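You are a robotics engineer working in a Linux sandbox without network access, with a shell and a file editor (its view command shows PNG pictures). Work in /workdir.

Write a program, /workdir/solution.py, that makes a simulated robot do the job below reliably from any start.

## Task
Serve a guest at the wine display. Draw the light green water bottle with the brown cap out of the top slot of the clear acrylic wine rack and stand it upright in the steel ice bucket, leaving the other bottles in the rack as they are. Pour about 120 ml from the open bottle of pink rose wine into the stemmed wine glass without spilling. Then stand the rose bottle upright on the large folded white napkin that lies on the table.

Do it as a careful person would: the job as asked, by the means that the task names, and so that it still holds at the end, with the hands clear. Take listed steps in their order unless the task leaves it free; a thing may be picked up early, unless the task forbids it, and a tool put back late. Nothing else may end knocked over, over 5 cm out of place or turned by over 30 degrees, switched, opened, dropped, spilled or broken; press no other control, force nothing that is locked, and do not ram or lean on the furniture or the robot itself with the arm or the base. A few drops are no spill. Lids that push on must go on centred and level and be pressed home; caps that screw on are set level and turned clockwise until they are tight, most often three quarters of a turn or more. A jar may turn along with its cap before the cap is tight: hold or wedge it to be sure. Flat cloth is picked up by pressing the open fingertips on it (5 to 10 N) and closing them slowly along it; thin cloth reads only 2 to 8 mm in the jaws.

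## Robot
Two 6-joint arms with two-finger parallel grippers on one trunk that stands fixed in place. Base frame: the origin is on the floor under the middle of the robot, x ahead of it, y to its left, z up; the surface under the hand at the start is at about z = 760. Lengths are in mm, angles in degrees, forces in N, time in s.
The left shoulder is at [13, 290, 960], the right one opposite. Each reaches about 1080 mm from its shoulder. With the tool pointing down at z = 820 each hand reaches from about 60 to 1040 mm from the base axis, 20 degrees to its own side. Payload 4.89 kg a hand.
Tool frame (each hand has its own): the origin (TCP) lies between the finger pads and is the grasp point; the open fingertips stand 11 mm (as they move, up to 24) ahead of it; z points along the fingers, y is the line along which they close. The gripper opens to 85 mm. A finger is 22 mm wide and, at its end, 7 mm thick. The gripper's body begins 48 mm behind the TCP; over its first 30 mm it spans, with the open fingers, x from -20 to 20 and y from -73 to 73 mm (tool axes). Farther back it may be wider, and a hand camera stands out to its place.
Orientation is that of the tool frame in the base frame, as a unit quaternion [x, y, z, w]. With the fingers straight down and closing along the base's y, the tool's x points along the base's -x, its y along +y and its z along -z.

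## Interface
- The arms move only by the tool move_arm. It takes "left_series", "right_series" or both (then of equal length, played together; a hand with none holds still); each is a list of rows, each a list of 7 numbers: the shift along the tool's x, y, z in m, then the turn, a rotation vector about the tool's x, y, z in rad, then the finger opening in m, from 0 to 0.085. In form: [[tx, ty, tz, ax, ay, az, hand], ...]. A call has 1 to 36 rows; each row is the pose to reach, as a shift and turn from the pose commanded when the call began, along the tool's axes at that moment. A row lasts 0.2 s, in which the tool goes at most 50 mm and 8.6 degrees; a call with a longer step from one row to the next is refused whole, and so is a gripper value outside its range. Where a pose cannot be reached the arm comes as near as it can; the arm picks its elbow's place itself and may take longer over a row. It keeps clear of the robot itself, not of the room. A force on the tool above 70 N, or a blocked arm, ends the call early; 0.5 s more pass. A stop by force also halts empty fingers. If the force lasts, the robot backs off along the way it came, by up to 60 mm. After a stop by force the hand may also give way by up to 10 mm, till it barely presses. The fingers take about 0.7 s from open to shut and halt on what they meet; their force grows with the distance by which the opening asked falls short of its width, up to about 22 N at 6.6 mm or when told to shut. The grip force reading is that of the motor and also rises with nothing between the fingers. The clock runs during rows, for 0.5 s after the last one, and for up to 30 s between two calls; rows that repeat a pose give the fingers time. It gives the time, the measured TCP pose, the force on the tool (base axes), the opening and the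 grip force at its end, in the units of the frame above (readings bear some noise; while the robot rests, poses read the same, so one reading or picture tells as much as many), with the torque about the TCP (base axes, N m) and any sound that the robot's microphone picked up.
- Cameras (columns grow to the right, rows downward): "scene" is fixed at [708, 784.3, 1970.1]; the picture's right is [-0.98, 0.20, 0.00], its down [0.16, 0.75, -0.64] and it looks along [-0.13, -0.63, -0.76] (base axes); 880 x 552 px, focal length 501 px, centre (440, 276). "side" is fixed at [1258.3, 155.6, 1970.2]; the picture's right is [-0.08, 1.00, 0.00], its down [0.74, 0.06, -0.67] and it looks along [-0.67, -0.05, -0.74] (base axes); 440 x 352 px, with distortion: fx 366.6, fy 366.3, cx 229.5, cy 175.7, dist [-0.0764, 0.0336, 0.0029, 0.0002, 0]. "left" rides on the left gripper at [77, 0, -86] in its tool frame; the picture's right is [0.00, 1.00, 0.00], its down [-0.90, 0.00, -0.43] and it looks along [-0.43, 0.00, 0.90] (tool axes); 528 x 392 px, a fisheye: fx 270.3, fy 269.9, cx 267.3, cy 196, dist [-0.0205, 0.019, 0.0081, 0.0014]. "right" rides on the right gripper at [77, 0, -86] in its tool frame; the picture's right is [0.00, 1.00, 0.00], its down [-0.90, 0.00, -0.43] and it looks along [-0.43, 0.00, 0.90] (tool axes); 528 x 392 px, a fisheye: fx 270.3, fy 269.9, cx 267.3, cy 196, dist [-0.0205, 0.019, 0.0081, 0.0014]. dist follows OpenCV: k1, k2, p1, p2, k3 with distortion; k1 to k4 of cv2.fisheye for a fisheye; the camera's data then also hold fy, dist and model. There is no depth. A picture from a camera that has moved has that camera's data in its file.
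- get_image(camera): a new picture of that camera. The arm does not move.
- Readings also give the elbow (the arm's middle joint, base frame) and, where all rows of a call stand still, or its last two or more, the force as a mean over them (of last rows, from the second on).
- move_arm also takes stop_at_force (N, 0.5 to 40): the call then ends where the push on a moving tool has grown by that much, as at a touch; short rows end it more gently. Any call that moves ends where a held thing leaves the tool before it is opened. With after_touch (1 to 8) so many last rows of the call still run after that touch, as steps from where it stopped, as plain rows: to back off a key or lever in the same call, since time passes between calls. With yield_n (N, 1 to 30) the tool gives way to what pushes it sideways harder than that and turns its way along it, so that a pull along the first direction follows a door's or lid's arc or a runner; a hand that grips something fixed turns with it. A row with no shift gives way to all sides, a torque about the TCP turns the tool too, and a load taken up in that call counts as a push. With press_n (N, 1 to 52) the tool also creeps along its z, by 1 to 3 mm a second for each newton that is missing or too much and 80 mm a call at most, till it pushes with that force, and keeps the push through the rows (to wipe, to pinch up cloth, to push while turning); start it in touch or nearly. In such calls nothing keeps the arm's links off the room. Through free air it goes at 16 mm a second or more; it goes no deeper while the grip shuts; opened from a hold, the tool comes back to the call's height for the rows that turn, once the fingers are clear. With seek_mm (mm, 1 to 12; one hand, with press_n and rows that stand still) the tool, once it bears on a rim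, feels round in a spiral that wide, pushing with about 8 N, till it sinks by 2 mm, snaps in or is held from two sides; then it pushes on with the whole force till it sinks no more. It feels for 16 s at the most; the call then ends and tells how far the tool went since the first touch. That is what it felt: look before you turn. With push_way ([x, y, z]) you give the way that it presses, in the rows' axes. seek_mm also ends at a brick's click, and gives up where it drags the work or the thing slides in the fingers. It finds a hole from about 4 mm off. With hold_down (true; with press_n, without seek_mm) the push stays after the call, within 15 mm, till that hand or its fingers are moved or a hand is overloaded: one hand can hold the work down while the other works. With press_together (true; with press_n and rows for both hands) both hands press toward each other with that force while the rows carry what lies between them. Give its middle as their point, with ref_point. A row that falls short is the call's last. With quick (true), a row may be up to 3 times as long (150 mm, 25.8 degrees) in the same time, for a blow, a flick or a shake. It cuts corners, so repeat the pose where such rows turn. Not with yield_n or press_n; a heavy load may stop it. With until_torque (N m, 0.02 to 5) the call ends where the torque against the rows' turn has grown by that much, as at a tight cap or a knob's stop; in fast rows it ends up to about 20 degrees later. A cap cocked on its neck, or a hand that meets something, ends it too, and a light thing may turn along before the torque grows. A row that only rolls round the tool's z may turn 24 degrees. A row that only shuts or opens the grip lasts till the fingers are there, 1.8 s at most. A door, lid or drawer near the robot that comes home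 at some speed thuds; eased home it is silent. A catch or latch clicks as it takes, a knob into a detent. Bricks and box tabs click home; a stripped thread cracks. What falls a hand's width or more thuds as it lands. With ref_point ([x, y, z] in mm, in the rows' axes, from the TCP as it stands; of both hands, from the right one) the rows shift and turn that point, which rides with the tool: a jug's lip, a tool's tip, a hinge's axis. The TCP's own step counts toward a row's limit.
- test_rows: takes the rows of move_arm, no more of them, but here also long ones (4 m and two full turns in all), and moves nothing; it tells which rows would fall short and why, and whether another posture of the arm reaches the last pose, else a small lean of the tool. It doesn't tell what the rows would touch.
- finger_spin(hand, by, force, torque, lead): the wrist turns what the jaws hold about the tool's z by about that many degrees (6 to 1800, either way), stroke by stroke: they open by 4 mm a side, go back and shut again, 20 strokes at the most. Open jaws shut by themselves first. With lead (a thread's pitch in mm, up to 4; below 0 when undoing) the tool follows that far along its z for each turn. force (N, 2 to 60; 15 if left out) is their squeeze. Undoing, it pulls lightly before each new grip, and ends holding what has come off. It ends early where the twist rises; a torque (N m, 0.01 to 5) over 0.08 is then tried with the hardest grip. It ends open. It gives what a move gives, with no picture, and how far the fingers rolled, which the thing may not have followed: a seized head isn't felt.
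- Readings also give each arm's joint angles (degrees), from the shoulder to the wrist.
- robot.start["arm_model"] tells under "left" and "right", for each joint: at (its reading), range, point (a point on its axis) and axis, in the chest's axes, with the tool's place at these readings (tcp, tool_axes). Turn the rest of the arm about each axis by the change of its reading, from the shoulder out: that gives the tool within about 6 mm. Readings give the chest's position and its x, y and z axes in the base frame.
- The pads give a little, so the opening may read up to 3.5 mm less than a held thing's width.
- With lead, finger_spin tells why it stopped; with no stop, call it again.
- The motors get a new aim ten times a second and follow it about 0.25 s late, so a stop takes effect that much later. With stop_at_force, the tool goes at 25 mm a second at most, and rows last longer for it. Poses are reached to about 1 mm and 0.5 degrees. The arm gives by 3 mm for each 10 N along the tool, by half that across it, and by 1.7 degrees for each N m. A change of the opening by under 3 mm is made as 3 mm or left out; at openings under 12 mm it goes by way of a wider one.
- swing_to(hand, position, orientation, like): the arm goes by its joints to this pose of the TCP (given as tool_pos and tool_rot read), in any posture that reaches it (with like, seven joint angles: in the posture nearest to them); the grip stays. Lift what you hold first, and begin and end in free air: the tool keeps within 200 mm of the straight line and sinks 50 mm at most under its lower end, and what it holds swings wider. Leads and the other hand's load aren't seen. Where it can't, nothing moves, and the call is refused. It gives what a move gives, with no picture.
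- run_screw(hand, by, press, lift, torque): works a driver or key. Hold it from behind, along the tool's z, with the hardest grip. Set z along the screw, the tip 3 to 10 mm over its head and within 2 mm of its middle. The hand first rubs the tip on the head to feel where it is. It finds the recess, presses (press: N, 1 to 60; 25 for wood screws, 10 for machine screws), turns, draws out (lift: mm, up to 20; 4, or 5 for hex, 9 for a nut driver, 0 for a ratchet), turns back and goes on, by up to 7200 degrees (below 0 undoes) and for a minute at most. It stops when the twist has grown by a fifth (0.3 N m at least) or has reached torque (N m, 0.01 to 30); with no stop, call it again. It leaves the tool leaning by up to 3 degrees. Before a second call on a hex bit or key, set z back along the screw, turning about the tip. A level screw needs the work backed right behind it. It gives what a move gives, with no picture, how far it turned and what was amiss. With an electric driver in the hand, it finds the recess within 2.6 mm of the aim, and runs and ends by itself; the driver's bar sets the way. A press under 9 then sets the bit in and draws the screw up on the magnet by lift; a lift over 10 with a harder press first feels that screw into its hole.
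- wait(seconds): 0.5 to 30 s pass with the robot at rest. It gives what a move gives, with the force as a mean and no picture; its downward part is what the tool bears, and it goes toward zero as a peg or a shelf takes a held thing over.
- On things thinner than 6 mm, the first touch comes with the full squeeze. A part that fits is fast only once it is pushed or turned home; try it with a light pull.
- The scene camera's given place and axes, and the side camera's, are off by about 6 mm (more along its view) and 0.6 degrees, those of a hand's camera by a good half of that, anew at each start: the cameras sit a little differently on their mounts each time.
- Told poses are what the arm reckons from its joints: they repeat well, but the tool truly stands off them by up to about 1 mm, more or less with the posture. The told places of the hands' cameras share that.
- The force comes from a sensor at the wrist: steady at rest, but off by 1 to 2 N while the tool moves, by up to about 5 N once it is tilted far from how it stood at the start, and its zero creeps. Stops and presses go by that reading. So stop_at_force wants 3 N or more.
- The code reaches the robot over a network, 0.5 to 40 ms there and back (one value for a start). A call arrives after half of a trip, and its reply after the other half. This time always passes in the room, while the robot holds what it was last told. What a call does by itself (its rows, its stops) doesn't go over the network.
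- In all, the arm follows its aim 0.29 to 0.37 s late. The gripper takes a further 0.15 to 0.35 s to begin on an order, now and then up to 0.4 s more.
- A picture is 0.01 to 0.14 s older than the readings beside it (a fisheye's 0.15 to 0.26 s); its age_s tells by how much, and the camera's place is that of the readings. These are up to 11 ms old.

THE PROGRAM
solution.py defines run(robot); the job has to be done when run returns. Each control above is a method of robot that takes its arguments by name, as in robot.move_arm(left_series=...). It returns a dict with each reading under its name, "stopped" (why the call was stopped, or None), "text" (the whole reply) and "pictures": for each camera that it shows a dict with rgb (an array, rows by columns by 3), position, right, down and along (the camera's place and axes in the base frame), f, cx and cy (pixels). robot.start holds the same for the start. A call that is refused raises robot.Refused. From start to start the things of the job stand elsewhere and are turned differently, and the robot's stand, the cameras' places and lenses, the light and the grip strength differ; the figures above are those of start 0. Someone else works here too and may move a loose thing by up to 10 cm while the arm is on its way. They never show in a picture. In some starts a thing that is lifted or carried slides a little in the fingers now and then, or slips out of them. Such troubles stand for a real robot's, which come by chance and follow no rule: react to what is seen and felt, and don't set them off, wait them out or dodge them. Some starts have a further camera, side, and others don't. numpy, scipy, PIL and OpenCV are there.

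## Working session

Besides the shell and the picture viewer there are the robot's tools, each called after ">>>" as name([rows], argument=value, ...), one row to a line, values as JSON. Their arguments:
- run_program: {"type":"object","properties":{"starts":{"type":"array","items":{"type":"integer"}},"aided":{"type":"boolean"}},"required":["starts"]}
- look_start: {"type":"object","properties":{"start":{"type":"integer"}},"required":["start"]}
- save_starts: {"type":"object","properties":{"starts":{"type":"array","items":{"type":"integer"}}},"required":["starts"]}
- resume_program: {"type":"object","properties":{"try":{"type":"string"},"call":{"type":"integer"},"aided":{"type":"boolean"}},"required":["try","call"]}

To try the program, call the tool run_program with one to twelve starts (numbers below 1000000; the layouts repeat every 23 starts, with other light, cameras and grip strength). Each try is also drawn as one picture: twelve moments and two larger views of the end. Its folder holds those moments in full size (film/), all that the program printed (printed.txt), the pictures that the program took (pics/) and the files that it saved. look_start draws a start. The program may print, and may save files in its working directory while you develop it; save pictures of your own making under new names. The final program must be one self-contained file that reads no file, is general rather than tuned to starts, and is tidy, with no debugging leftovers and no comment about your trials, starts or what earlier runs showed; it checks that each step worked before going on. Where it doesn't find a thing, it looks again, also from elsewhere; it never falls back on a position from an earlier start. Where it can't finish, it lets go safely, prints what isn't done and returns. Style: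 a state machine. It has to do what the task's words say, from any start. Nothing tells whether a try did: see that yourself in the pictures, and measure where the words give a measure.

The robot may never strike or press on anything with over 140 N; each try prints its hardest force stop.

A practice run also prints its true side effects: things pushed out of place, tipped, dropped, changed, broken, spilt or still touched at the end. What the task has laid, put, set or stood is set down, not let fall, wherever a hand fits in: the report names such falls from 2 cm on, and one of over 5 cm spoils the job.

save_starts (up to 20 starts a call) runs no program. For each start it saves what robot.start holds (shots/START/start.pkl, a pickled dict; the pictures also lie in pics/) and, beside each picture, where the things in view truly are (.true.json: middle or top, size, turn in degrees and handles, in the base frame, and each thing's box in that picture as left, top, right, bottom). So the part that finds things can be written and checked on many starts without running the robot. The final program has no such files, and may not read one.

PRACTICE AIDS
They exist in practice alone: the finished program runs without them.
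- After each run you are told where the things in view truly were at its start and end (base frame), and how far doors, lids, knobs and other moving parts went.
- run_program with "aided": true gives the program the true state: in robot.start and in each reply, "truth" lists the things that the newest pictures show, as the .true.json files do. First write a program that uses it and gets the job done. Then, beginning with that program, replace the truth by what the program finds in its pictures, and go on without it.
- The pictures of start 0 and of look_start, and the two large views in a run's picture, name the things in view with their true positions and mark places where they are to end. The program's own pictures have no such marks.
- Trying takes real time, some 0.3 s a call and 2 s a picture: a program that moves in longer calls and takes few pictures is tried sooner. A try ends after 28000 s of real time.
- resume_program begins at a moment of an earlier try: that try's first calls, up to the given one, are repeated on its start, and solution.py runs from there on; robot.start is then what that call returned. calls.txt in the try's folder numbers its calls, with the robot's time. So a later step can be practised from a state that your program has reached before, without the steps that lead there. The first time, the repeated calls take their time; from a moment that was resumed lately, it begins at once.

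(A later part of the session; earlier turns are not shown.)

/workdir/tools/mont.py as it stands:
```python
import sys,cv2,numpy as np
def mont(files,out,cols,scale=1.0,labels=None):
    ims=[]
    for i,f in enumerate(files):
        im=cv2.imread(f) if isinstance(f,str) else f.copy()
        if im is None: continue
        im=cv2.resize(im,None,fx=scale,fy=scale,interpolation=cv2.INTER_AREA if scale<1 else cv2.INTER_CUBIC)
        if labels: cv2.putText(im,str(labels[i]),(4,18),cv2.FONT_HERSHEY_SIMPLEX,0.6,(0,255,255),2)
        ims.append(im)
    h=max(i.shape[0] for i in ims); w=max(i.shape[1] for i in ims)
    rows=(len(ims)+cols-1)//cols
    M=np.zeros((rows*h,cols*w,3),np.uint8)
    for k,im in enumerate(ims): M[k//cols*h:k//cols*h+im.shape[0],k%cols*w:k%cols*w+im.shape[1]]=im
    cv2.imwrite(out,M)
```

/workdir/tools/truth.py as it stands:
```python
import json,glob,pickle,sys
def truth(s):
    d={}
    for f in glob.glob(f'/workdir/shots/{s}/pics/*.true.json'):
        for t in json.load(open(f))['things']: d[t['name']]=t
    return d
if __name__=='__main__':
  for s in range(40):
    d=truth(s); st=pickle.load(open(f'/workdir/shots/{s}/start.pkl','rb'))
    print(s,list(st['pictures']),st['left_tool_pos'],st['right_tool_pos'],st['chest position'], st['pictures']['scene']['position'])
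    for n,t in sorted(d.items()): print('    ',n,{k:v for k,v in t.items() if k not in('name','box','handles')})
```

>>> run_program(starts=[7015,7016,7017,7018,7019,7020,7021,7022,7023,7024,7025], aided=false)

```text
start 7015: the program ran to its end; ended at 244 s after 155 calls; force stops 0; side effects: none; picture: runs/030_start7015/film.png
truly, at the start (base frame, mm): mineral water bottle middle [846.0, -3.0, 1203.0], turned 90.0 degrees; wine bucket top [404.0, 431.0, 764.0], turned 124.0 degrees; rose wine bottle middle [287.0, 174.0, 908.0], turned -5.0 degrees; wine glass middle [527.0, -45.0, 862.0], turned 146.0 degrees; folded napkin middle [340.0, -276.0, 763.0], turned 82.0 degrees; screw cap middle [712.0, -3.0, 1202.0], turned 90.0 degrees; foil capsule middle [719.0, -79.0, 979.0], turned 90.0 degrees; foil capsule middle [734.0, -3.0, 1051.0], turned 90.0 degrees; screw cap middle [703.0, 74.0, 1127.0], turned 90.0 degrees; cocktail napkin middle [901.0, -81.0, 1321.0], its own corners [[848.0, -31.0, 1319.0], [847.0, -33.0, 1320.0], [848.0, -34.0, 1320.0], [850.0, -32.0, 1321.0]], 26% lying open
truly, at the end (base frame, mm): mineral water bottle middle [404.0, 423.0, 904.0], turned 131.0 degrees; rose wine bottle middle [339.0, -270.0, 915.0], turned 5.0 degrees; wine glass middle [527.0, -45.0, 862.0], turned 146.0 degrees; folded napkin middle [340.0, -276.0, 763.0], turned 82.0 degrees
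truly, parts that move: ice bucket handle turns from 93 (shut) to -93 (open) degrees: 93 at the start, 93 to 93 on the way, 93 at the end; power and volume knob turns from 0 (shut) to 240 (open) degrees: 0 at the start, 0 to 0 on the way, 0 at the end
The guest is served.

start 7016: the program ran to its end; ended at 247 s after 144 calls; force stops 0; side effects: none; picture: runs/030_start7016/film.png
truly, at the start (base frame, mm): mineral water bottle middle [846.0, 47.0, 1203.0], turned 90.0 degrees; wine bucket top [504.0, 252.0, 764.0], turned -84.0 degrees; rose wine bottle middle [418.0, 19.0, 908.0], turned 107.0 degrees; wine glass middle [574.0, 58.0, 862.0], turned -25.0 degrees; folded napkin middle [372.0, -360.0, 763.0], turned 155.0 degrees
truly, at the end (base frame, mm): mineral water bottle middle [504.0, 250.0, 904.0], turned 132.0 degrees; rose wine bottle middle [372.0, -355.0, 915.0], turned 130.0 degrees; wine glass middle [574.0, 58.0, 862.0], turned -25.0 degrees; folded napkin middle [372.0, -360.0, 763.0], turned 155.0 degrees
truly, parts that move: ice bucket handle turns from 93 (shut) to -93 (open) degrees: 93 at the start, 93 to 93 on the way, 93 at the end
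The guest is served.

start 7017: the program ran to its end; ended at 304 s after 167 calls; force stops 0; side effects: none; picture: runs/030_start7017/film.png
truly, at the start (base frame, mm): mineral water bottle middle [796.0, -3.0, 1203.0], turned 90.0 degrees; wine bucket top [433.0, 176.0, 764.0], turned 81.0 degrees; rose wine bottle middle [227.0, 72.0, 908.0], turned 90.0 degrees; wine glass middle [512.0, -57.0, 862.0], turned -25.0 degrees; folded napkin middle [322.0, -143.0, 763.0], turned -28.0 degrees; screw cap middle [662.0, -3.0, 1202.0], turned 90.0 degrees
truly, at the end (base frame, mm): mineral water bottle middle [438.0, 174.0, 904.0], turned 133.0 degrees; rose wine bottle middle [315.0, -140.0, 915.0], turned 105.0 degrees; wine glass middle [512.0, -57.0, 862.0], turned -25.0 degrees; folded napkin middle [322.0, -143.0, 763.0], turned -28.0 degrees
truly, parts that move: ice bucket handle turns from 93 (shut) to -93 (open) degrees: 93 at the start, 93 to 93 on the way, 93 at the end
lift_rose: the rose bottle has slipped in the jaws
The guest is served.

start 7018: the program ran to its end; ended at 235 s after 139 calls; force stops 0; side effects: none; picture: runs/030_start7018/film.png
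truly, at the start (base frame, mm): mineral water bottle middle [846.0, -3.0, 1203.0], turned 90.0 degrees; wine bucket top [475.0, 161.0, 764.0], turned -79.0 degrees; rose wine bottle middle [308.0, -38.0, 908.0], turned 171.0 degrees; wine glass middle [517.0, -18.0, 862.0], turned -122.0 degrees; folded napkin middle [382.0, -295.0, 763.0], turned -65.0 degrees; bottle opener middle [800.0, 325.0, 1247.0], turned -15.0 degrees; screw cap middle [703.0, 74.0, 1127.0], turned 90.0 degrees; ice bucket handle middle [417.0, 151.0, 927.0], turned to 93.0 degrees (shut 93.0, open -93.0); screw cap middle [712.0, -3.0, 1202.0], turned 90.0 degrees; bottle stopper middle [785.0, 365.0, 1009.0], turned -102.0 degrees; wooden block sign middle [780.0, 530.0, 1265.0], turned -86.0 degrees; bottle stopper middle [780.0, 485.0, 1073.0], turned -80.0 degrees; foil capsule middle [734.0, -3.0, 1051.0], turned 90.0 degrees; ice bucket middle [475.0, 161.0, 855.0], turned -79.0 degrees; white wine bottle middle [848.0, 74.0, 1128.0], turned 90.0 degrees
truly, at the end (base frame, mm): mineral water bottle middle [479.0, 156.0, 904.0], turned 134.0 degrees; wine bucket top [475.0, 161.0, 764.0], turned -79.0 degrees; rose wine bottle middle [380.0, -294.0, 915.0], turned 146.0 degrees; wine glass middle [517.0, -18.0, 862.0], turned -122.0 degrees; folded napkin middle [382.0, -295.0, 763.0], turned -65.0 degrees
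truly, parts that move: ice bucket handle turns from 93 (shut) to -93 (open) degrees: 93 at the start, 93 to 93 on the way, 93 at the end
The guest is served.

start 7019: the program ran to its end; ended at 246 s after 152 calls; force stops 0; side effects: none; picture: runs/030_start7019/film.png
truly, at the start (base frame, mm): mineral water bottle middle [846.0, -53.0, 1203.0], turned 90.0 degrees; wine bucket top [430.0, 239.0, 764.0], turned 25.0 degrees; rose wine bottle middle [483.0, 42.0, 908.0], turned 54.0 degrees; wine glass middle [624.0, -104.0, 862.0], turned 153.0 degrees; folded napkin middle [355.0, -189.0, 763.0], turned -155.0 degrees; screw cap middle [712.0, -53.0, 1202.0], turned 90.0 degrees; foil capsule middle [719.0, -129.0, 979.0], turned 90.0 degrees; foil capsule middle [734.0, -53.0, 1051.0], turned 90.0 degrees; screw cap middle [703.0, 24.0, 1127.0], turned 90.0 degrees; cocktail napkin middle [901.0, -131.0, 1321.0], its own corners [[848.0, -81.0, 1319.0], [847.0, -83.0, 1320.0], [848.0, -84.0, 1320.0], [850.0, -82.0, 1321.0]], 26% lying open; marble board middle [901.0, -73.0, 1312.0], turned -88.0 degrees
truly, at the end (base frame, mm): mineral water bottle middle [428.0, 232.0, 904.0], turned 137.0 degrees; rose wine bottle middle [349.0, -187.0, 915.0], turned 77.0 degrees; wine glass middle [624.0, -104.0, 862.0], turned 153.0 degrees; folded napkin middle [355.0, -189.0, 763.0], turned -155.0 degrees
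truly, parts that move: ice bucket handle turns from 93 (shut) to -93 (open) degrees: 93 at the start, 93 to 93 on the way, 93 at the end
The guest is served.

start 7020: the program ran to its end; ended at 243 s after 151 calls; force stops 0; side effects: none; picture: runs/030_start7020/film.png
truly, at the start (base frame, mm): mineral water bottle middle [846.0, -103.0, 1203.0], turned 90.0 degrees; wine bucket top [327.0, 293.0, 764.0], turned -28.0 degrees; rose wine bottle middle [361.0, -121.0, 908.0], turned -111.0 degrees; wine glass middle [658.0, 8.0, 862.0], turned -177.0 degrees; folded napkin middle [371.0, -325.0, 763.0], turned -16.0 degrees
truly, at the end (base frame, mm): mineral water bottle middle [327.0, 290.0, 904.0], turned 133.0 degrees; rose wine bottle middle [369.0, -320.0, 915.0], turned -176.0 degrees; wine glass middle [658.0, 8.0, 862.0], turned -177.0 degrees; folded napkin middle [371.0, -325.0, 763.0], turned -16.0 degrees; screw cap middle [327.0, 290.0, 1038.0], turned 133.0 degrees
truly, parts that move: ice bucket handle turns from 93 (shut) to -93 (open) degrees: 93 at the start, 93 to 93 on the way, 93 at the end
The guest is served.

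start 7021: the program ran to its end; ended at 254 s after 153 calls; force stops 0; side effects: none; picture: runs/030_start7021/film.png
truly, at the start (base frame, mm): mineral water bottle middle [896.0, -53.0, 1203.0], turned 90.0 degrees; wine bucket top [426.0, 37.0, 764.0], turned 169.0 degrees; rose wine bottle middle [606.0, 3.0, 908.0], turned 33.0 degrees; wine glass middle [601.0, -134.0, 862.0], turned 2.0 degrees; folded napkin middle [387.0, -232.0, 763.0], turned 30.0 degrees; bottle opener middle [850.0, 275.0, 1247.0], turned -15.0 degrees; ice bucket handle middle [438.0, 95.0, 927.0], turned to 93.0 degrees (shut 93.0, open -93.0); screw cap middle [753.0, 23.0, 1127.0], turned 90.0 degrees; wooden block sign middle [830.0, 480.0, 1265.0], turned -86.0 degrees; bottle stopper middle [830.0, 435.0, 1073.0], turned -80.0 degrees; bottle stopper middle [835.0, 315.0, 1009.0], turned -102.0 degrees; screw cap middle [762.0, -53.0, 1202.0], turned 90.0 degrees
truly, at the end (base frame, mm): mineral water bottle middle [426.0, 37.0, 904.0], turned 133.0 degrees; rose wine bottle middle [391.0, -241.0, 915.0], turned 109.0 degrees; wine glass middle [601.0, -134.0, 862.0], turned 2.0 degrees; folded napkin middle [387.0, -232.0, 763.0], turned 30.0 degrees
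truly, parts that move: ice bucket handle turns from 93 (shut) to -93 (open) degrees: 93 at the start, 93 to 93 on the way, 93 at the end
The guest is served.

start 7022: the program ran to its end; ended at 229 s after 144 calls; force stops 0; side effects: none; picture: runs/030_start7022/film.png
truly, at the start (base frame, mm): mineral water bottle middle [846.0, -53.0, 1203.0], turned 90.0 degrees; wine bucket top [358.0, 285.0, 764.0], turned 90.0 degrees; rose wine bottle middle [280.0, -21.0, 908.0], turned 29.0 degrees; wine glass middle [576.0, -31.0, 862.0], turned -164.0 degrees; folded napkin middle [366.0, -261.0, 763.0], turned 47.0 degrees
truly, at the end (base frame, mm): mineral water bottle middle [358.0, 284.0, 904.0], turned 134.0 degrees; rose wine bottle middle [359.0, -257.0, 915.0], turned 45.0 degrees; wine glass middle [576.0, -31.0, 862.0], turned -164.0 degrees; folded napkin middle [366.0, -261.0, 763.0], turned 47.0 degrees; screw cap middle [358.0, 284.0, 1038.0], turned 134.0 degrees
truly, parts that move: ice bucket handle turns from 93 (shut) to -93 (open) degrees: 93 at the start, 93 to 93 on the way, 93 at the end
The guest is served.

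start 7023: the program ran to its end; ended at 235 s after 145 calls; force stops 0; side effects: none; picture: runs/030_start7023/film.png
truly, at the start (base frame, mm): mineral water bottle middle [846.0, -3.0, 1203.0], turned 90.0 degrees; wine bucket top [441.0, 357.0, 764.0], turned -101.0 degrees; rose wine bottle middle [298.0, 65.0, 908.0], turned -168.0 degrees; wine glass middle [620.0, 8.0, 862.0], turned -6.0 degrees; folded napkin middle [341.0, -408.0, 763.0], turned 138.0 degrees
truly, at the end (base frame, mm): mineral water bottle middle [441.0, 360.0, 904.0], turned 133.0 degrees; wine bucket top [441.0, 357.0, 764.0], turned -101.0 degrees; rose wine bottle middle [341.0, -401.0, 915.0], turned 146.0 degrees; wine glass middle [620.0, 8.0, 862.0], turned -6.0 degrees; folded napkin middle [341.0, -408.0, 763.0], turned 138.0 degrees
truly, parts that move: ice bucket handle turns from 93 (shut) to -93 (open) degrees: 93 at the start, 93 to 93 on the way, 93 at the end
The guest is served.

start 7024: the program ran to its end; ended at 246 s after 153 calls; force stops 0; side effects: none; picture: runs/030_start7024/film.png
truly, at the start (base frame, mm): mineral water bottle middle [846.0, -3.0, 1203.0], turned 90.0 degrees; wine bucket top [424.0, 317.0, 764.0], turned -54.0 degrees; rose wine bottle middle [562.0, -21.0, 908.0], turned 105.0 degrees; wine glass middle [517.0, 94.0, 862.0], turned 95.0 degrees; folded napkin middle [321.0, -219.0, 763.0], turned 48.0 degrees; screw cap middle [712.0, -3.0, 1202.0], turned 90.0 degrees; foil capsule middle [719.0, -79.0, 979.0], turned 90.0 degrees; foil capsule middle [734.0, -3.0, 1051.0], turned 90.0 degrees; screw cap middle [703.0, 74.0, 1127.0], turned 90.0 degrees; cocktail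 napkin middle [901.0, -81.0, 1321.0], its own corners [[848.0, -31.0, 1319.0], [847.0, -33.0, 1320.0], [848.0, -34.0, 1320.0], [850.0, -32.0, 1321.0]], 26% lying open
truly, at the end (base frame, mm): mineral water bottle middle [421.0, 309.0, 904.0], turned 134.0 degrees; rose wine bottle middle [313.0, -217.0, 915.0], turned 141.0 degrees; wine glass middle [517.0, 94.0, 862.0], turned 95.0 degrees; folded napkin middle [321.0, -219.0, 763.0], turned 48.0 degrees; screw cap middle [421.0, 309.0, 1038.0], turned 134.0 degrees
truly, parts that move: ice bucket handle turns from 93 (shut) to -93 (open) degrees: 93 at the start, 93 to 93 on the way, 93 at the end; middle table drawer slides from 0 (shut) to 330 (open) mm: 0 at the start, 0 to 0 on the way, 0 at the end; right table drawer slides from 0 (shut) to 330 (open) mm: 0 at the start, 0 to 0 on the way, 0 at the end
The guest is served.

start 7025: the program ran to its end; ended at 237 s after 138 calls; force stops 0; side effects: none; picture: runs/030_start7025/film.png
truly, at the start (base frame, mm): mineral water bottle middle [896.0, -53.0, 1203.0], turned 90.0 degrees; wine bucket top [505.0, 172.0, 764.0], turned 20.0 degrees; rose wine bottle middle [417.0, -21.0, 908.0], turned -54.0 degrees; wine glass middle [596.0, -3.0, 862.0], turned -23.0 degrees; folded napkin middle [390.0, -416.0, 763.0], turned 59.0 degrees
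truly, at the end (base frame, mm): mineral water bottle middle [510.0, 163.0, 904.0], turned 132.0 degrees; rose wine bottle middle [386.0, -408.0, 915.0], turned -61.0 degrees; wine glass middle [596.0, -3.0, 862.0], turned -23.0 degrees; folded napkin middle [390.0, -416.0, 763.0], turned 59.0 degrees
truly, parts that move: ice bucket handle turns from 93 (shut) to -93 (open) degrees: 93 at the start, 93 to 93 on the way, 93 at the end
The guest is served.
```

>>> run_program(starts=[7026,7027,7028,7029,7030,7031,7032,7033,7034,7035,7037], aided=false)

```text
start 7026: the program ran to its end; ended at 254 s after 150 calls; force stops 0; side effects: none; picture: runs/031_start7026/film.png
truly, at the start (base frame, mm): mineral water bottle middle [846.0, -203.0, 1203.0], turned 90.0 degrees; wine bucket top [328.0, 260.0, 764.0], turned 77.0 degrees; rose wine bottle middle [312.0, -128.0, 908.0], turned -62.0 degrees; wine glass middle [648.0, -174.0, 862.0], turned -7.0 degrees; folded napkin middle [388.0, -470.0, 763.0], turned -62.0 degrees; wooden block sign middle [780.0, 330.0, 1265.0], turned -86.0 degrees; bottle stopper middle [780.0, 285.0, 1073.0], turned -80.0 degrees; bottle opener middle [800.0, 125.0, 1247.0], turned -15.0 degrees; ice bucket handle middle [385.0, 245.0, 927.0], turned to 93.0 degrees (shut 93.0, open -93.0); bottle stopper middle [785.0, 165.0, 1009.0], turned -102.0 degrees; stemless wine glass middle [790.0, 520.0, 1289.0], turned -80.0 degrees; whisky bottle middle [780.0, 285.0, 943.0], turned -80.0 degrees; ice bucket middle [328.0, 260.0, 855.0], turned 77.0 degrees
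truly, at the end (base frame, mm): mineral water bottle middle [326.0, 257.0, 904.0], turned 136.0 degrees; rose wine bottle middle [392.0, -458.0, 915.0], turned -107.0 degrees; wine glass middle [648.0, -174.0, 862.0], turned -7.0 degrees; folded napkin middle [388.0, -470.0, 763.0], turned -62.0 degrees; screw cap middle [326.0, 257.0, 1038.0], turned 136.0 degrees
truly, parts that move: ice bucket handle turns from 93 (shut) to -93 (open) degrees: 93 at the start, 93 to 93 on the way, 93 at the end
The guest is served.

start 7027: the program ran to its end; ended at 228 s after 146 calls; force stops 0; side effects: none; picture: runs/031_start7027/film.png
truly, at the start (base frame, mm): mineral water bottle middle [796.0, 47.0, 1203.0], turned 90.0 degrees; wine bucket top [523.0, 177.0, 764.0], turned -126.0 degrees; rose wine bottle middle [233.0, 210.0, 908.0], turned -9.0 degrees; wine glass middle [504.0, -36.0, 862.0], turned 9.0 degrees; folded napkin middle [330.0, -195.0, 763.0], turned 82.0 degrees; screw cap middle [662.0, 47.0, 1202.0], turned 90.0 degrees
truly, at the end (base frame, mm): mineral water bottle middle [519.0, 178.0, 904.0], turned 134.0 degrees; rose wine bottle middle [326.0, -194.0, 915.0], turned -8.0 degrees; wine glass middle [504.0, -36.0, 862.0], turned 9.0 degrees; folded napkin middle [330.0, -195.0, 763.0], turned 82.0 degrees
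truly, parts that move: ice bucket handle turns from 93 (shut) to -93 (open) degrees: 93 at the start, 93 to 93 on the way, 93 at the end
The guest is served.

start 7028: the program ran to its end; ended at 256 s after 157 calls; force stops 0; side effects: none; picture: runs/031_start7028/film.png
truly, at the start (base frame, mm): mineral water bottle middle [846.0, -3.0, 1203.0], turned 90.0 degrees; wine bucket top [433.0, 336.0, 764.0], turned 175.0 degrees; rose wine bottle middle [430.0, -97.0, 908.0], turned 149.0 degrees; wine glass middle [622.0, -89.0, 862.0], turned 131.0 degrees; folded napkin middle [318.0, -288.0, 763.0], turned 9.0 degrees
truly, at the end (base frame, mm): mineral water bottle middle [430.0, 325.0, 904.0], turned 135.0 degrees; rose wine bottle middle [315.0, -287.0, 915.0], turned -87.0 degrees; wine glass middle [622.0, -89.0, 862.0], turned 131.0 degrees; folded napkin middle [318.0, -288.0, 763.0], turned 9.0 degrees
truly, parts that move: ice bucket handle turns from 93 (shut) to -93 (open) degrees: 93 at the start, 93 to 93 on the way, 93 at the end
The guest is served.

start 7029: the program ran to its end; ended at 250 s after 154 calls; force stops 0; side effects: none; picture: runs/031_start7029/film.png
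truly, at the start (base frame, mm): mineral water bottle middle [846.0, 47.0, 1203.0], turned 90.0 degrees; wine bucket top [539.0, 274.0, 764.0], turned 173.0 degrees; rose wine bottle middle [361.0, 93.0, 908.0], turned 46.0 degrees; wine glass middle [520.0, 79.0, 862.0], turned -90.0 degrees; folded napkin middle [320.0, -167.0, 763.0], turned -172.0 degrees
truly, at the end (base frame, mm): mineral water bottle middle [546.0, 271.0, 904.0], turned 135.0 degrees; rose wine bottle middle [319.0, -162.0, 915.0], turned 65.0 degrees; wine glass middle [520.0, 79.0, 862.0], turned -90.0 degrees; folded napkin middle [320.0, -167.0, 763.0], turned -172.0 degrees
truly, parts that move: ice bucket handle turns from 93 (shut) to -93 (open) degrees: 93 at the start, 93 to 93 on the way, 93 at the end
The guest is served.

start 7030: the program ran to its end; ended at 230 s after 144 calls; force stops 0; side effects: none; picture: runs/031_start7030/film.png
truly, at the start (base frame, mm): mineral water bottle middle [796.0, -3.0, 1203.0], turned 90.0 degrees; wine bucket top [417.0, 209.0, 764.0], turned -26.0 degrees; rose wine bottle middle [301.0, 27.0, 908.0], turned 86.0 degrees; wine glass middle [534.0, -106.0, 862.0], turned 102.0 degrees; folded napkin middle [306.0, -374.0, 763.0], turned -3.0 degrees; screw cap middle [662.0, -3.0, 1202.0], turned 90.0 degrees; foil capsule middle [669.0, -79.0, 979.0], turned 90.0 degrees; foil capsule middle [684.0, -3.0, 1051.0], turned 90.0 degrees; screw cap middle [653.0, 74.0, 1127.0], turned 90.0 degrees; cocktail napkin middle [851.0, -81.0, 1321.0], its own corners [[798.0, -31.0, 1319.0], [797.0, -33.0, 1320.0], [798.0, -34.0, 1320.0], [800.0, -32.0, 1321.0]], 26% lying open; marble board middle [851.0,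 -23.0, 1312.0], turned -88.0 degrees
truly, at the end (base frame, mm): mineral water bottle middle [413.0, 201.0, 904.0], turned 132.0 degrees; rose wine bottle middle [302.0, -369.0, 915.0], turned 81.0 degrees; wine glass middle [534.0, -106.0, 862.0], turned 102.0 degrees; folded napkin middle [306.0, -374.0, 763.0], turned -3.0 degrees
truly, parts that move: ice bucket handle turns from 93 (shut) to -93 (open) degrees: 93 at the start, 93 to 93 on the way, 93 at the end
The guest is served.

start 7031: the program ran to its end; ended at 245 s after 150 calls; force stops 0; side effects: none; picture: runs/031_start7031/film.png
truly, at the start (base frame, mm): mineral water bottle middle [846.0, -3.0, 1203.0], turned 90.0 degrees; wine bucket top [383.0, 274.0, 764.0], turned 175.0 degrees; rose wine bottle middle [399.0, 58.0, 908.0], turned 102.0 degrees; wine glass middle [636.0, -3.0, 862.0], turned -2.0 degrees; folded napkin middle [359.0, -232.0, 763.0], turned 95.0 degrees; screw cap middle [712.0, -3.0, 1202.0], turned 90.0 degrees; foil capsule middle [719.0, -79.0, 979.0], turned 90.0 degrees; foil capsule middle [734.0, -3.0, 1051.0], turned 90.0 degrees; screw cap middle [703.0, 74.0, 1127.0], turned 90.0 degrees; cocktail napkin middle [901.0, -81.0, 1321.0], its own corners [[848.0, -31.0, 1319.0], [847.0, -33.0, 1320.0], [848.0, -34.0, 1320.0], [850.0, -32.0, 1321.0]], 26% lying open
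truly, at the end (base frame, mm): mineral water bottle middle [384.0, 277.0, 904.0], turned 134.0 degrees; rose wine bottle middle [353.0, -228.0, 915.0], turned 116.0 degrees; wine glass middle [636.0, -3.0, 862.0], turned -2.0 degrees; folded napkin middle [359.0, -232.0, 763.0], turned 95.0 degrees; screw cap middle [384.0, 277.0, 1038.0], turned 134.0 degrees
truly, parts that move: ice bucket handle turns from 93 (shut) to -93 (open) degrees: 93 at the start, 93 to 93 on the way, 93 at the end
The guest is served.

start 7032: the program ran to its end; ended at 247 s after 153 calls; force stops 0; side effects: none; picture: runs/031_start7032/film.png
truly, at the start (base frame, mm): mineral water bottle middle [846.0, -3.0, 1203.0], turned 90.0 degrees; wine bucket top [381.0, 223.0, 764.0], turned -36.0 degrees; rose wine bottle middle [579.0, 81.0, 908.0], turned 142.0 degrees; wine glass middle [587.0, -119.0, 862.0], turned 169.0 degrees; folded napkin middle [376.0, -297.0, 763.0], turned -69.0 degrees; screw cap middle [712.0, -3.0, 1202.0], turned 90.0 degrees; foil capsule middle [719.0, -79.0, 979.0], turned 90.0 degrees; foil capsule middle [734.0, -3.0, 1051.0], turned 90.0 degrees; screw cap middle [703.0, 74.0, 1127.0], turned 90.0 degrees; cocktail napkin middle [901.0, -81.0, 1321.0], its own corners [[848.0, -31.0, 1319.0], [847.0, -33.0, 1320.0], [848.0, -34.0, 1320.0], [850.0, -32.0, 1321.0]], 26% lying open
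truly, at the end (base frame, mm): mineral water bottle middle [381.0, 222.0, 904.0], turned 132.0 degrees; rose wine bottle middle [368.0, -293.0, 915.0], turned -168.0 degrees; wine glass middle [587.0, -119.0, 862.0], turned 169.0 degrees; folded napkin middle [376.0, -297.0, 763.0], turned -69.0 degrees
truly, parts that move: ice bucket handle turns from 93 (shut) to -93 (open) degrees: 93 at the start, 93 to 93 on the way, 93 at the end
The guest is served.

start 7033: the program ran to its end; ended at 242 s after 148 calls; force stops 0; side effects: none; picture: runs/031_start7033/film.png
truly, at the start (base frame, mm): mineral water bottle middle [846.0, -103.0, 1203.0], turned 90.0 degrees; wine bucket top [429.0, 200.0, 764.0], turned -12.0 degrees; rose wine bottle middle [368.0, -13.0, 908.0], turned 59.0 degrees; wine glass middle [578.0, -239.0, 862.0], turned 17.0 degrees; folded napkin middle [392.0, -331.0, 763.0], turned 43.0 degrees; bottle opener middle [800.0, 225.0, 1247.0], turned -15.0 degrees; wooden block sign middle [780.0, 430.0, 1265.0], turned -86.0 degrees; bottle stopper middle [780.0, 385.0, 1073.0], turned -80.0 degrees; ice bucket handle middle [416.0, 143.0, 927.0], turned to 93.0 degrees (shut 93.0, open -93.0); bottle stopper middle [785.0, 265.0, 1009.0], turned -102.0 degrees; screw cap middle [703.0, -26.0, 1127.0], turned 90.0 degrees; ice bucket middle [429.0, 200.0, 855.0], turned -12.0 degrees; screw cap middle [712.0, -103.0, 1202.0], turned 90.0 degrees; whisky bottle middle [780.0, 385.0, 943.0], turned -80.0 degrees; stemless wine glass middle [790.0, 620.0, 1289.0], turned -80.0 degrees
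truly, at the end (base frame, mm): mineral water bottle middle [429.0, 194.0, 904.0], turned 133.0 degrees; rose wine bottle middle [390.0, -329.0, 915.0], turned 79.0 degrees; wine glass middle [578.0, -239.0, 862.0], turned 17.0 degrees; folded napkin middle [392.0, -331.0, 763.0], turned 43.0 degrees
truly, parts that move: ice bucket handle turns from 93 (shut) to -93 (open) degrees: 93 at the start, 93 to 93 on the way, 93 at the end
The guest is served.

start 7034: the program ran to its end; ended at 241 s after 152 calls; force stops 0; side effects: none; picture: runs/031_start7034/film.png
truly, at the start (base frame, mm): mineral water bottle middle [796.0, -3.0, 1203.0], turned 90.0 degrees; wine bucket top [435.0, 59.0, 764.0], turned 74.0 degrees; rose wine bottle middle [274.0, 46.0, 908.0], turned 98.0 degrees; wine glass middle [323.0, -127.0, 862.0], turned 89.0 degrees; folded napkin middle [306.0, -421.0, 763.0], turned 122.0 degrees; bottle opener middle [750.0, 325.0, 1247.0], turned -15.0 degrees; screw cap middle [653.0, 74.0, 1127.0], turned 90.0 degrees; screw cap middle [662.0, -3.0, 1202.0], turned 90.0 degrees; bottle stopper middle [735.0, 365.0, 1009.0], turned -102.0 degrees; wooden block sign middle [730.0, 530.0, 1265.0], turned -86.0 degrees; bottle stopper middle [730.0, 485.0, 1073.0], turned -80.0 degrees; foil capsule middle [684.0, -3.0, 1051.0], turned 90.0 degrees; ice bucket handle middle [491.0, 42.0, 927.0], turned to 93.0 degrees (shut 93.0, open -93.0); white wine bottle middle [798.0, 74.0, 1128.0], turned 90.0 degrees; cocktail book middle [920.0, 385.0, 1248.0], turned -93.0 degrees; cocktail book middle [920.0, 385.0, 1272.0], turned -90.0 degrees
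truly, at the end (base frame, mm): mineral water bottle middle [435.0, 54.0, 904.0], turned 134.0 degrees; rose wine bottle middle [303.0, -414.0, 915.0], turned -143.0 degrees; wine glass middle [323.0, -127.0, 862.0], turned 89.0 degrees; folded napkin middle [306.0, -421.0, 763.0], turned 122.0 degrees
truly, parts that move: ice bucket handle turns from 93 (shut) to -93 (open) degrees: 93 at the start, 93 to 93 on the way, 93 at the end
The guest is served.

start 7035: the program ran to its end; ended at 258 s after 149 calls; force stops 0; side effects: none; picture: runs/031_start7035/film.png
truly, at the start (base frame, mm): mineral water bottle middle [846.0, -3.0, 1203.0], turned 90.0 degrees; wine bucket top [540.0, 205.0, 764.0], turned -81.0 degrees; rose wine bottle middle [302.0, 92.0, 908.0], turned -166.0 degrees; wine glass middle [517.0, -92.0, 862.0], turned -110.0 degrees; folded napkin middle [374.0, -424.0, 763.0], turned 166.0 degrees; bottle opener middle [800.0, 325.0, 1247.0], turned -15.0 degrees; screw cap middle [703.0, 73.0, 1127.0], turned 90.0 degrees; ice bucket handle middle [482.0, 197.0, 927.0], turned to 93.0 degrees (shut 93.0, open -93.0); screw cap middle [712.0, -3.0, 1202.0], turned 90.0 degrees; bottle stopper middle [785.0, 365.0, 1009.0], turned -102.0 degrees; wooden block sign middle [780.0, 530.0, 1265.0], turned -86.0 degrees; bottle stopper middle [780.0, 485.0, 1073.0], turned -80.0 degrees; ice bucket middle [540.0, 205.0, 855.0], turned -81.0 degrees; foil capsule middle [734.0, -3.0, 1051.0], turned 90.0 degrees; white wine bottle middle [848.0, 73.0, 1128.0], turned 90.0 degrees
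truly, at the end (base frame, mm): mineral water bottle middle [543.0, 196.0, 904.0], turned 134.0 degrees; rose wine bottle middle [371.0, -420.0, 915.0], turned -171.0 degrees; wine glass middle [517.0, -92.0, 862.0], turned -110.0 degrees; folded napkin middle [374.0, -424.0, 763.0], turned 166.0 degrees
truly, parts that move: ice bucket handle turns from 93 (shut) to -93 (open) degrees: 93 at the start, 93 to 93 on the way, 93 at the end
The guest is served.

start 7037: the program ran to its end; ended at 241 s after 143 calls; force stops 0; side effects: none; picture: runs/031_start7037/film.png
truly, at the start (base frame, mm): mineral water bottle middle [846.0, -3.0, 1203.0], turned 90.0 degrees; wine bucket top [486.0, 233.0, 764.0], turned 3.0 degrees; rose wine bottle middle [317.0, -9.0, 908.0], turned -5.0 degrees; wine glass middle [593.0, -38.0, 862.0], turned 54.0 degrees; folded napkin middle [339.0, -278.0, 763.0], turned -117.0 degrees
truly, at the end (base frame, mm): mineral water bottle middle [486.0, 224.0, 904.0], turned 131.0 degrees; rose wine bottle middle [334.0, -271.0, 915.0], turned -30.0 degrees; wine glass middle [593.0, -38.0, 862.0], turned 54.0 degrees; folded napkin middle [339.0, -278.0, 763.0], turned -117.0 degrees
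truly, parts that move: ice bucket handle turns from 93 (shut) to -93 (open) degrees: 93 at the start, 93 to 93 on the way, 93 at the end
The guest is served.
```

```bash
cd /workdir && md5sum solution.py && wc -l solution.py && ls runs | tail -30 && cat tools/amount.py | head -80
```

```text
bd65bfcbcdc882f40c3a80e844119610  solution.py
1390 solution.py
029_start19
029_start20
029_start23
029_start33
029_start36
029_start38
029_start5
029_start9
030_start7015
030_start7016
030_start7017
030_start7018
030_start7019
030_start7020
030_start7021
030_start7022
030_start7023
030_start7024
030_start7025
031_start7026
031_start7027
031_start7028
031_start7029
031_start7030
031_start7031
031_start7032
031_start7033
031_start7034
031_start7035
031_start7037
"""The poured amount of tries of the final program, from the wine's level in the upright bottle before and after."""
exec(open('/workdir/tools/data.py').read())
SCALE=121.6/110.5     # true ml of the spill runs against the level-difference readings of the same pour
def level(v,foot,lo,hi):
    L=np.arange(lo,hi,0.25); m=ndimage.gaussian_filter1d(level_match(v,foot[None],L),1.5); return L[np.argmax(m)],m.max()
out=[]
for d in sorted(glob.glob(f'/workdir/runs/{sys.argv[1]}_start*')):
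    run=os.path.basename(d); N=names(run); F={n:FV(run,n) for n in N}
    tilted=[n for n in N if abs(F[n][1][1][2,2])<0.1 and slant(F[n][1])>60]
    if not tilted: print(run,'no pour'); continue
    hand=tilted[-1][4:]; H=[n for n in N if n.endswith(hand)]
    sh=[find_camera_shift(View(*F[n],np.zeros(3))) for n in H if abs(F[n][1][0][2]-1420)<4][0]
    up=[n for n in H if slant(F[n][1])<4]; V=lambda n: View(*F[n],sh)
    g=[n for n in up if abs(F[n][1][0][2]-885)<4 and n<tilted[0]][-2:]; foot=at(F[g[1]][1][0],TABLE)
    b=[level(V(n),foot,120,218) for n in g]; l0=np.mean([x for x,m in b if m>0.3])
    n=[n for n in up if abs(F[n][1][0][2]-1225)<6 and n>tilted[-1]][0]; v=V(n); f=find_held_foot(v,130) or 125
    l1,m=level(v,v.pose[0]-f*v.pose[1][:,0],l0-75,l0-5)
    ml=(wine_volume(l0)-wine_volume(l1))*SCALE; out.append(ml)
    print(run[4:],hand,'level %.1f -> %.1f (match %.2f, foot %.1f)'%(l0,l1,m,f),'%.0f ml'%ml,open(d+'/printed.txt').read().strip().split('\n')[:-1] if os.path.exists(d+'/printed.txt') else '')
print('mean %.0f sd %.0f'%(np.mean(out),np.std(out)))
```

View /workdir/runs/031_start7034/film.png

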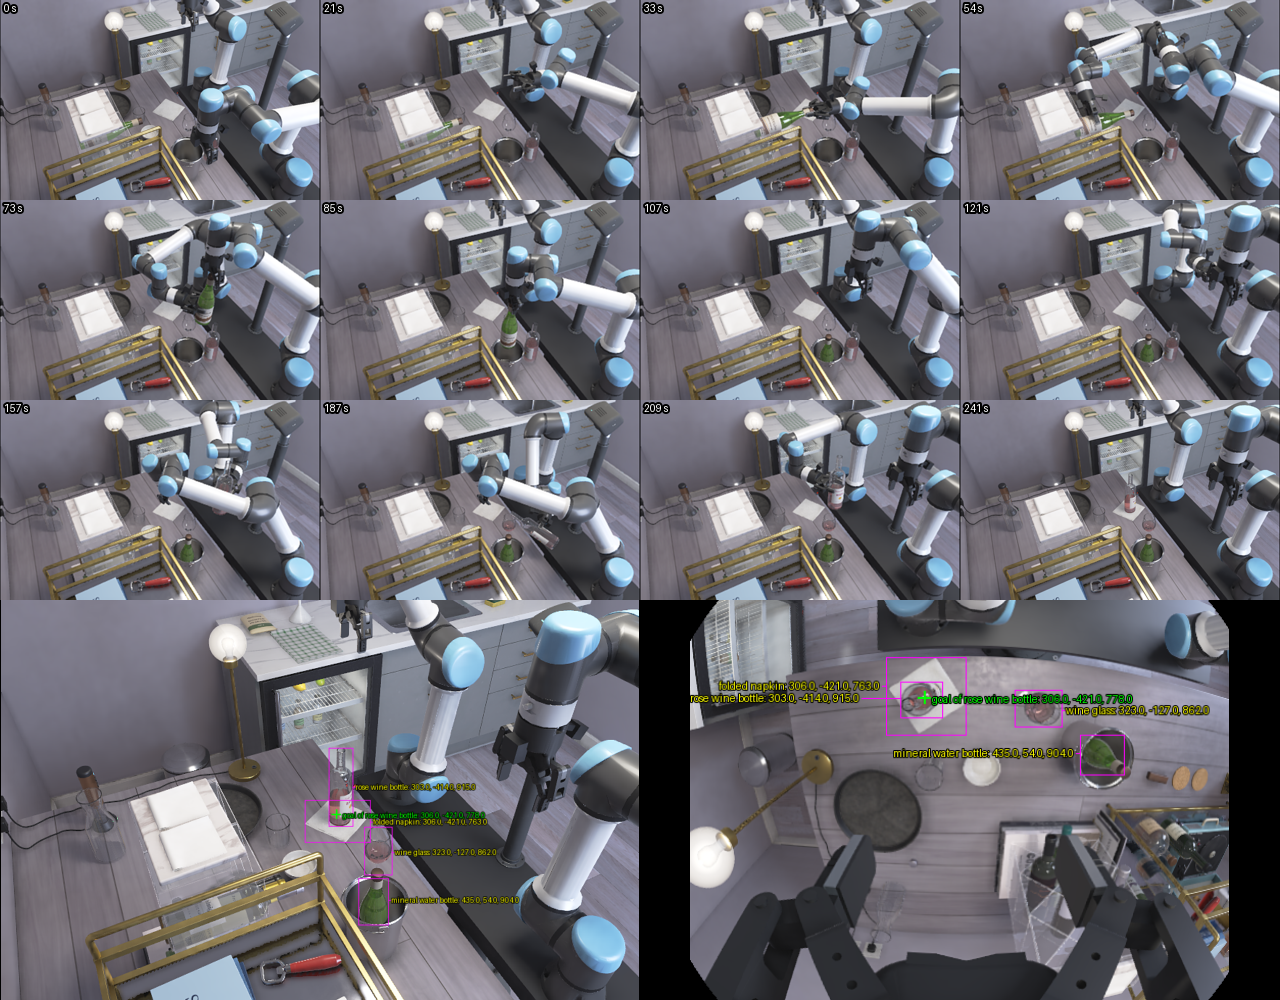

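```bash
cd /workdir && (timeout 500 python3 tools/amount.py 030 2>&1 | tail -20) 
```

```text
start7015 right level 177.5 -> 147.5 (match 0.67, foot 124.0) 116 ml []
start7016 right level 205.9 -> 172.9 (match 0.42, foot 150.5) 118 ml []
start7017 right level 197.1 -> 173.6 (match 0.70, foot 142.5) 91 ml ['lift_rose: the rose bottle has slipped in the jaws']
start7018 right level 204.4 -> 171.4 (match 0.72, foot 123.5) 119 ml []
start7019 right level 166.1 -> 129.9 (match 0.26, foot 128.5) 144 ml []
start7020 right level 171.9 -> 139.1 (match 0.60, foot 124.0) 124 ml []
start7021 left level 178.0 -> 147.0 (match 0.25, foot 126.5) 120 ml []
start7022 right level 166.8 -> 136.5 (match 0.50, foot 123.0) 116 ml []
start7023 right level 167.5 -> 135.2 (match 0.58, foot 123.5) 124 ml []
start7024 right level 165.5 -> 130.5 (match 0.66, foot 124.0) 136 ml []
start7025 right level 205.0 -> 172.0 (match 0.75, foot 140.0) 118 ml []
mean 121 sd 13
```

```bash
cd /workdir && (timeout 500 python3 tools/amount.py 031 2>&1 | tail -20); cat tools/data.py | head -50
```

```text
start7026 right level 211.0 -> 171.2 (match 0.61, foot 149.5) 132 ml []
start7027 right level 189.8 -> 161.0 (match 0.67, foot 124.5) 110 ml []
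start7028 right level 156.9 -> 148.6 (match 0.13, foot 147.0) 31 ml []
start7029 right level 176.5 -> 144.8 (match 0.63, foot 124.5) 124 ml []
start7030 right level 174.0 -> 141.8 (match 0.56, foot 124.0) 126 ml []
start7031 right level 163.2 -> 125.8 (match 0.50, foot 123.5) 147 ml []
start7032 right level 176.1 -> 141.9 (match 0.58, foot 124.0) 136 ml []
start7033 right level 150.9 -> 120.1 (match 0.41, foot 125.5) 116 ml []
start7034 right level 151.4 -> 116.1 (match 0.58, foot 123.0) 136 ml []
start7035 right level 210.0 -> 173.8 (match 0.55, foot 124.5) 123 ml []
start7037 right level 161.4 -> 133.4 (match 0.16, foot 125.0) 109 ml []
mean 117 sd 29
import sys,pickle,time; sys.path.insert(0,'/workdir/tools')
from truth import truth
from mont import mont
for f in ('p1_base','p2_vision','p3_plan'): exec(open(f'/workdir/dev/{f}.py').read())
DEBUG=[]
def log(*a): DEBUG.append(a)
np.set_printoptions(precision=1,suppress=True,linewidth=200)
RUN8=(0,1,2,3,4,5,7,8,9,11); STARTS=[s for s in range(40) if s!=21]
def shots(s): return pickle.load(open(f'/workdir/runs/008_start{s}/shots.pkl','rb'))
def start(s):
    st=pickle.load(open(f'/workdir/shots/{s}/start.pkl','rb'))
    T={n:np.array(t.get('centre') or t.get('top')) for n,t in truth(s).items() if t.get('centre') or t.get('top')}
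    return {h:(st['pictures'][h],(np.array(st[h+'_tool_pos']),Rotation.from_quat(st[h+'_tool_rot']).as_matrix()),T) for h in HANDS}
def V(sh,shift=np.zeros(3)): return View(sh[0],sh[1],shift)
import re,glob
def shift_of(run,hand):
    l=[x for x in open(f'/workdir/runs/{run}/log.txt') if x.startswith('shift '+hand)]
    return np.array([float(v) for v in l[-1].split('[')[1].split(']')[0].split()])
def PV(run,n):
    sh=pickle.load(open(f'/workdir/runs/{run}/p{n:03d}.pkl','rb'))
    hand=[x.split()[2] for x in open(f'/workdir/runs/{run}/log.txt') if x.startswith(f'  pic {n} ')][0]
    v=View(sh[0],sh[1],shift_of(run,hand)); v.T=sh[2]; v.hand=hand; v.n=n; v.run=run; return v
def pics(run):
    out=[];st=None
    for x in open(f'/workdir/runs/{run}/log.txt'):
        if x.startswith('STATE'): st=x.split()[1]
        if x.startswith('  pic'): out.append((st,int(x.split()[1]),x.split()[2]))
    return out
import json,os
def FV(run,name):
    """A view from a saved picture of a run of the final program."""
    j=json.load(open(f'/workdir/runs/{run}/pics/{name}.json')); j['rgb']=cv2.imread(f'/workdir/runs/{run}/pics/{name}.png')[...,::-1].copy()
    C=np.array([j['right'],j['down'],j['along']]); R=C.T@np.array([[0,1,0],[-0.9016,0,-0.4325],[-0.4325,0,0.9016]])
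    U,_,W=np.linalg.svd(R); R=U@W
    return j,(np.array(j['position'])-R@CAMERA_PLACE,R)
def names(run): return [os.path.basename(f)[:-4] for f in sorted(glob.glob(f'/workdir/runs/{run}/pics/*.png')) if not os.path.basename(f).startswith('000')]
```

```bash
cd /workdir && for r in 031_start7028 030_start7017 031_start7031 030_start7019; do echo == $r; ls runs/$r/pics/*.png | xargs -n1 basename | tr '\n' ' '; echo; cat runs/$r/printed.txt; done; ls tools; grep -n "def " solution.py
```

```text
== 031_start7028
000_left.png 000_right.png 000_scene.png 000_side.png 003_left.png 004_right.png 018_left.png 020_left.png 022_left.png 052_left.png 054_left.png 065_left.png 068_left.png 077_left.png 083_left.png 084_right.png 096_right.png 100_right.png 103_right.png 107_right.png 117_left.png 118_right.png 123_right.png 124_left.png 127_right.png 129_right.png 146_right.png 149_right.png 153_left.png 165_left.png 166_right.png 170_left.png 178_right.png 180_left.png 
The guest is served.
== 030_start7017
000_left.png 000_right.png 000_scene.png 000_side.png 003_left.png 004_right.png 018_left.png 020_left.png 022_left.png 052_left.png 054_left.png 065_left.png 068_left.png 077_left.png 082_left.png 083_right.png 089_right.png 093_right.png 096_right.png 100_right.png 113_left.png 114_right.png 120_right.png 124_right.png 127_right.png 131_right.png 137_left.png 138_right.png 143_right.png 144_left.png 147_right.png 149_right.png 161_right.png 165_right.png 168_left.png 177_left.png 178_right.png 181_left.png 189_right.png 191_left.png 
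lift_rose: the rose bottle has slipped in the jaws
The guest is served.
== 031_start7031
000_left.png 000_right.png 000_scene.png 000_side.png 003_left.png 004_right.png 018_left.png 020_left.png 022_left.png 052_left.png 054_left.png 065_left.png 068_left.png 077_left.png 083_left.png 084_right.png 094_right.png 098_right.png 101_right.png 105_right.png 110_left.png 111_right.png 116_right.png 117_left.png 120_right.png 122_right.png 138_right.png 141_right.png 145_left.png 156_left.png 157_right.png 161_left.png 169_right.png 171_left.png 
The guest is served.
== 030_start7019
000_left.png 000_right.png 000_scene.png 000_side.png 003_left.png 004_right.png 018_left.png 020_left.png 022_left.png 052_left.png 054_left.png 065_left.png 068_left.png 077_left.png 082_left.png 083_right.png 093_right.png 097_right.png 100_right.png 104_right.png 110_left.png 111_right.png 116_right.png 117_left.png 121_right.png 123_right.png 140_right.png 143_right.png 147_left.png 159_left.png 160_right.png 163_left.png 171_right.png 174_left.png 
The guest is served.
amount.py
build.sh
cam.py
data.py
dry.py
ed.py
exp.sh
final.sh
lg.sh
mock.py
mock_glare.py
mont.py
pk.py
plantest.py
sumry.sh
truth.py
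50:def unit(v):
55:def heading(angle):
59:def turn(axis, angle):
63:def frame(z, x):
70:def at(xy, z):
74:def grid(*axes):
78:def apart(a, b):
82:def slant(pose):
87:def between(start, end, count):
126:def rose_balls(foot):
130:def skeleton(joints):
145:def forward(hand, joints):
151:def inverse(hand, pose):
181:def wrist_slope(joints):
186:def posture(hand, pose, slope):
192:def postures(hand, poses, slope):
201:def arm_balls(hand, joints, load=NO_BALLS):
222:    def __init__(self):
227:    def add_balls(self, centres, radii):
232:    def distance(self, points):
242:    def clearance(self, hand, joints, load=NO_BALLS, standing=False):
256:    def swing_clearance(self, hand, start, end, load=NO_BALLS):
266:    def __init__(self, picture, pose, camera_shift):
276:    def project(self, points):
284:    def sample(self, layer, points):
289:    def from_tool(self, points):
292:    def hide(self, balls):
300:def climb(merit, start, steps, rounds=4):
310:def contrast(difference, scale):
315:def find_camera_shift(view):
322:    def merit(shifts):
335:    def __init__(self, low, high, step):
339:    def spread(self, view, height):
343:    def shifted(self, layer, offset):
349:    def glass_ring(self, view, height, radius):
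359:    def steel_rim(self, view):
369:    def white_square(self, view):
394:def find_anywhere(name, views, bucket=None):
407:def find_near(name, view, spot, strictness=1.0):
417:def cap_match(views, tips, axis=AHEAD):
430:def spot_cap(view):
442:def fit_cap(views, guess, steps=(4, 2, 2), axis=AHEAD):
455:def girth(radius, stations):
460:def wine_volume(level, tilt=0.0):
468:def brim_tilt(volume):
470:    def excess(tilt):
476:def drained(volume, start, end, seconds):
483:def level_match(view, feet, levels):
492:def read_upright_wine(view, foot):
499:def find_rose_foot(view, foot):
503:    def outline(trials):
519:def find_held_foot(view, last):
537:def read_tilted_wine(view, foot, enough):
545:    def redness(rise):
555:def agreed(volumes):
562:def shows_wine(view, glass):
576:def other(hand):
580:def comfort(path):
586:def side_poses(spot, angle, foot=TABLE):
594:def plan_side_grip(space, hand, spot, prefer=None):
612:    def __init__(self, glass, angle, way):
617:    def lip(self, tilt):
620:    def pose(self, tilt, foot=ROSE_GRIP):
629:    def path(self, hand, foot):
633:def plan_pour(space, hand, glass, foot=ROSE_GRIP, prefer=None, shun=()):
648:def plan_watch(space, hand, target, taken=()):
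668:def plan_swing(space, hand, start, goal, load=NO_BALLS):
672:    def free(route):
675:    def shifted(joints, shift):
701:    def __init__(self, robot):
709:    def pose(self, hand):
713:    def joints(self, hand):
716:    def width(self, hand):
719:    def wait(self, seconds):
722:    def look(self, hand):
727:    def follow(self, hand, poses, **options):
741:    def slide(self, hand, place, axes=None, step=30.0, **options):
749:    def move(self, hand, place, axes=None, step=30.0):
755:    def grip(self, hand, opening):
759:    def swing(self, hand, route):
763:    def swing_straight(self, hand, goal):
786:    def feel_down(self, hand, expected, slack=45.0):
820:    def __init__(self, robot):
836:    def run(self):
850:    def space(self, hand, without=(), beside=None, low=False):
874:    def go(self, hand, pose, slope):
882:    def park(self, hand):
885:    def watch(self, hand, target, busy=None, without=(), taken=()):
899:    def search(self, name, hand, views=()):
914:    def in_place(self, name, hand, slack, strictness=1.0):
922:    def take(self, hand, hold):
933:    def release(self):
937:    def holds(self):
940:    def check_hold(self):
944:    def let_down(self):
952:    def withdraw(self, hand, distance=STANDOFF):
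958:    def survey(self):
984:    def find_water(self):
1006:    def draw_water(self):
1016:    def take_body(self):
1030:    def turn_water(self):
1042:    def hand_over(self):
1061:    def place_water(self):
1083:    def check_water(self):
1099:    def choose_hand(self):
1115:    def see_mouth(self, slack):
1126:    def reach_rose(self):
1135:    def grip_rose(self):
1156:    def lift_rose(self):
1167:    def follow_slide(self):
1175:    def carry_to_glass(self):
1195:    def tilt(self, end, pace):
1202:    def read_wine(self, tilt, enough=10):
1208:    def pour(self):
1233:    def let_run(self, left):
1247:    def check_glass(self):
1260:    def carry_to_napkin(self):
1281:    def napkin_moved(self):
1287:    def place_rose(self):
1301:    def check_rose(self):
1313:    def finish(self):
1320:    def back_off(self):
1339:    def recover(self):
1348:    def put_down(self, preferred=()):
1371:    def set_aside(self, reason):
1376:    def give_up(self):
1389:def run(robot):
```

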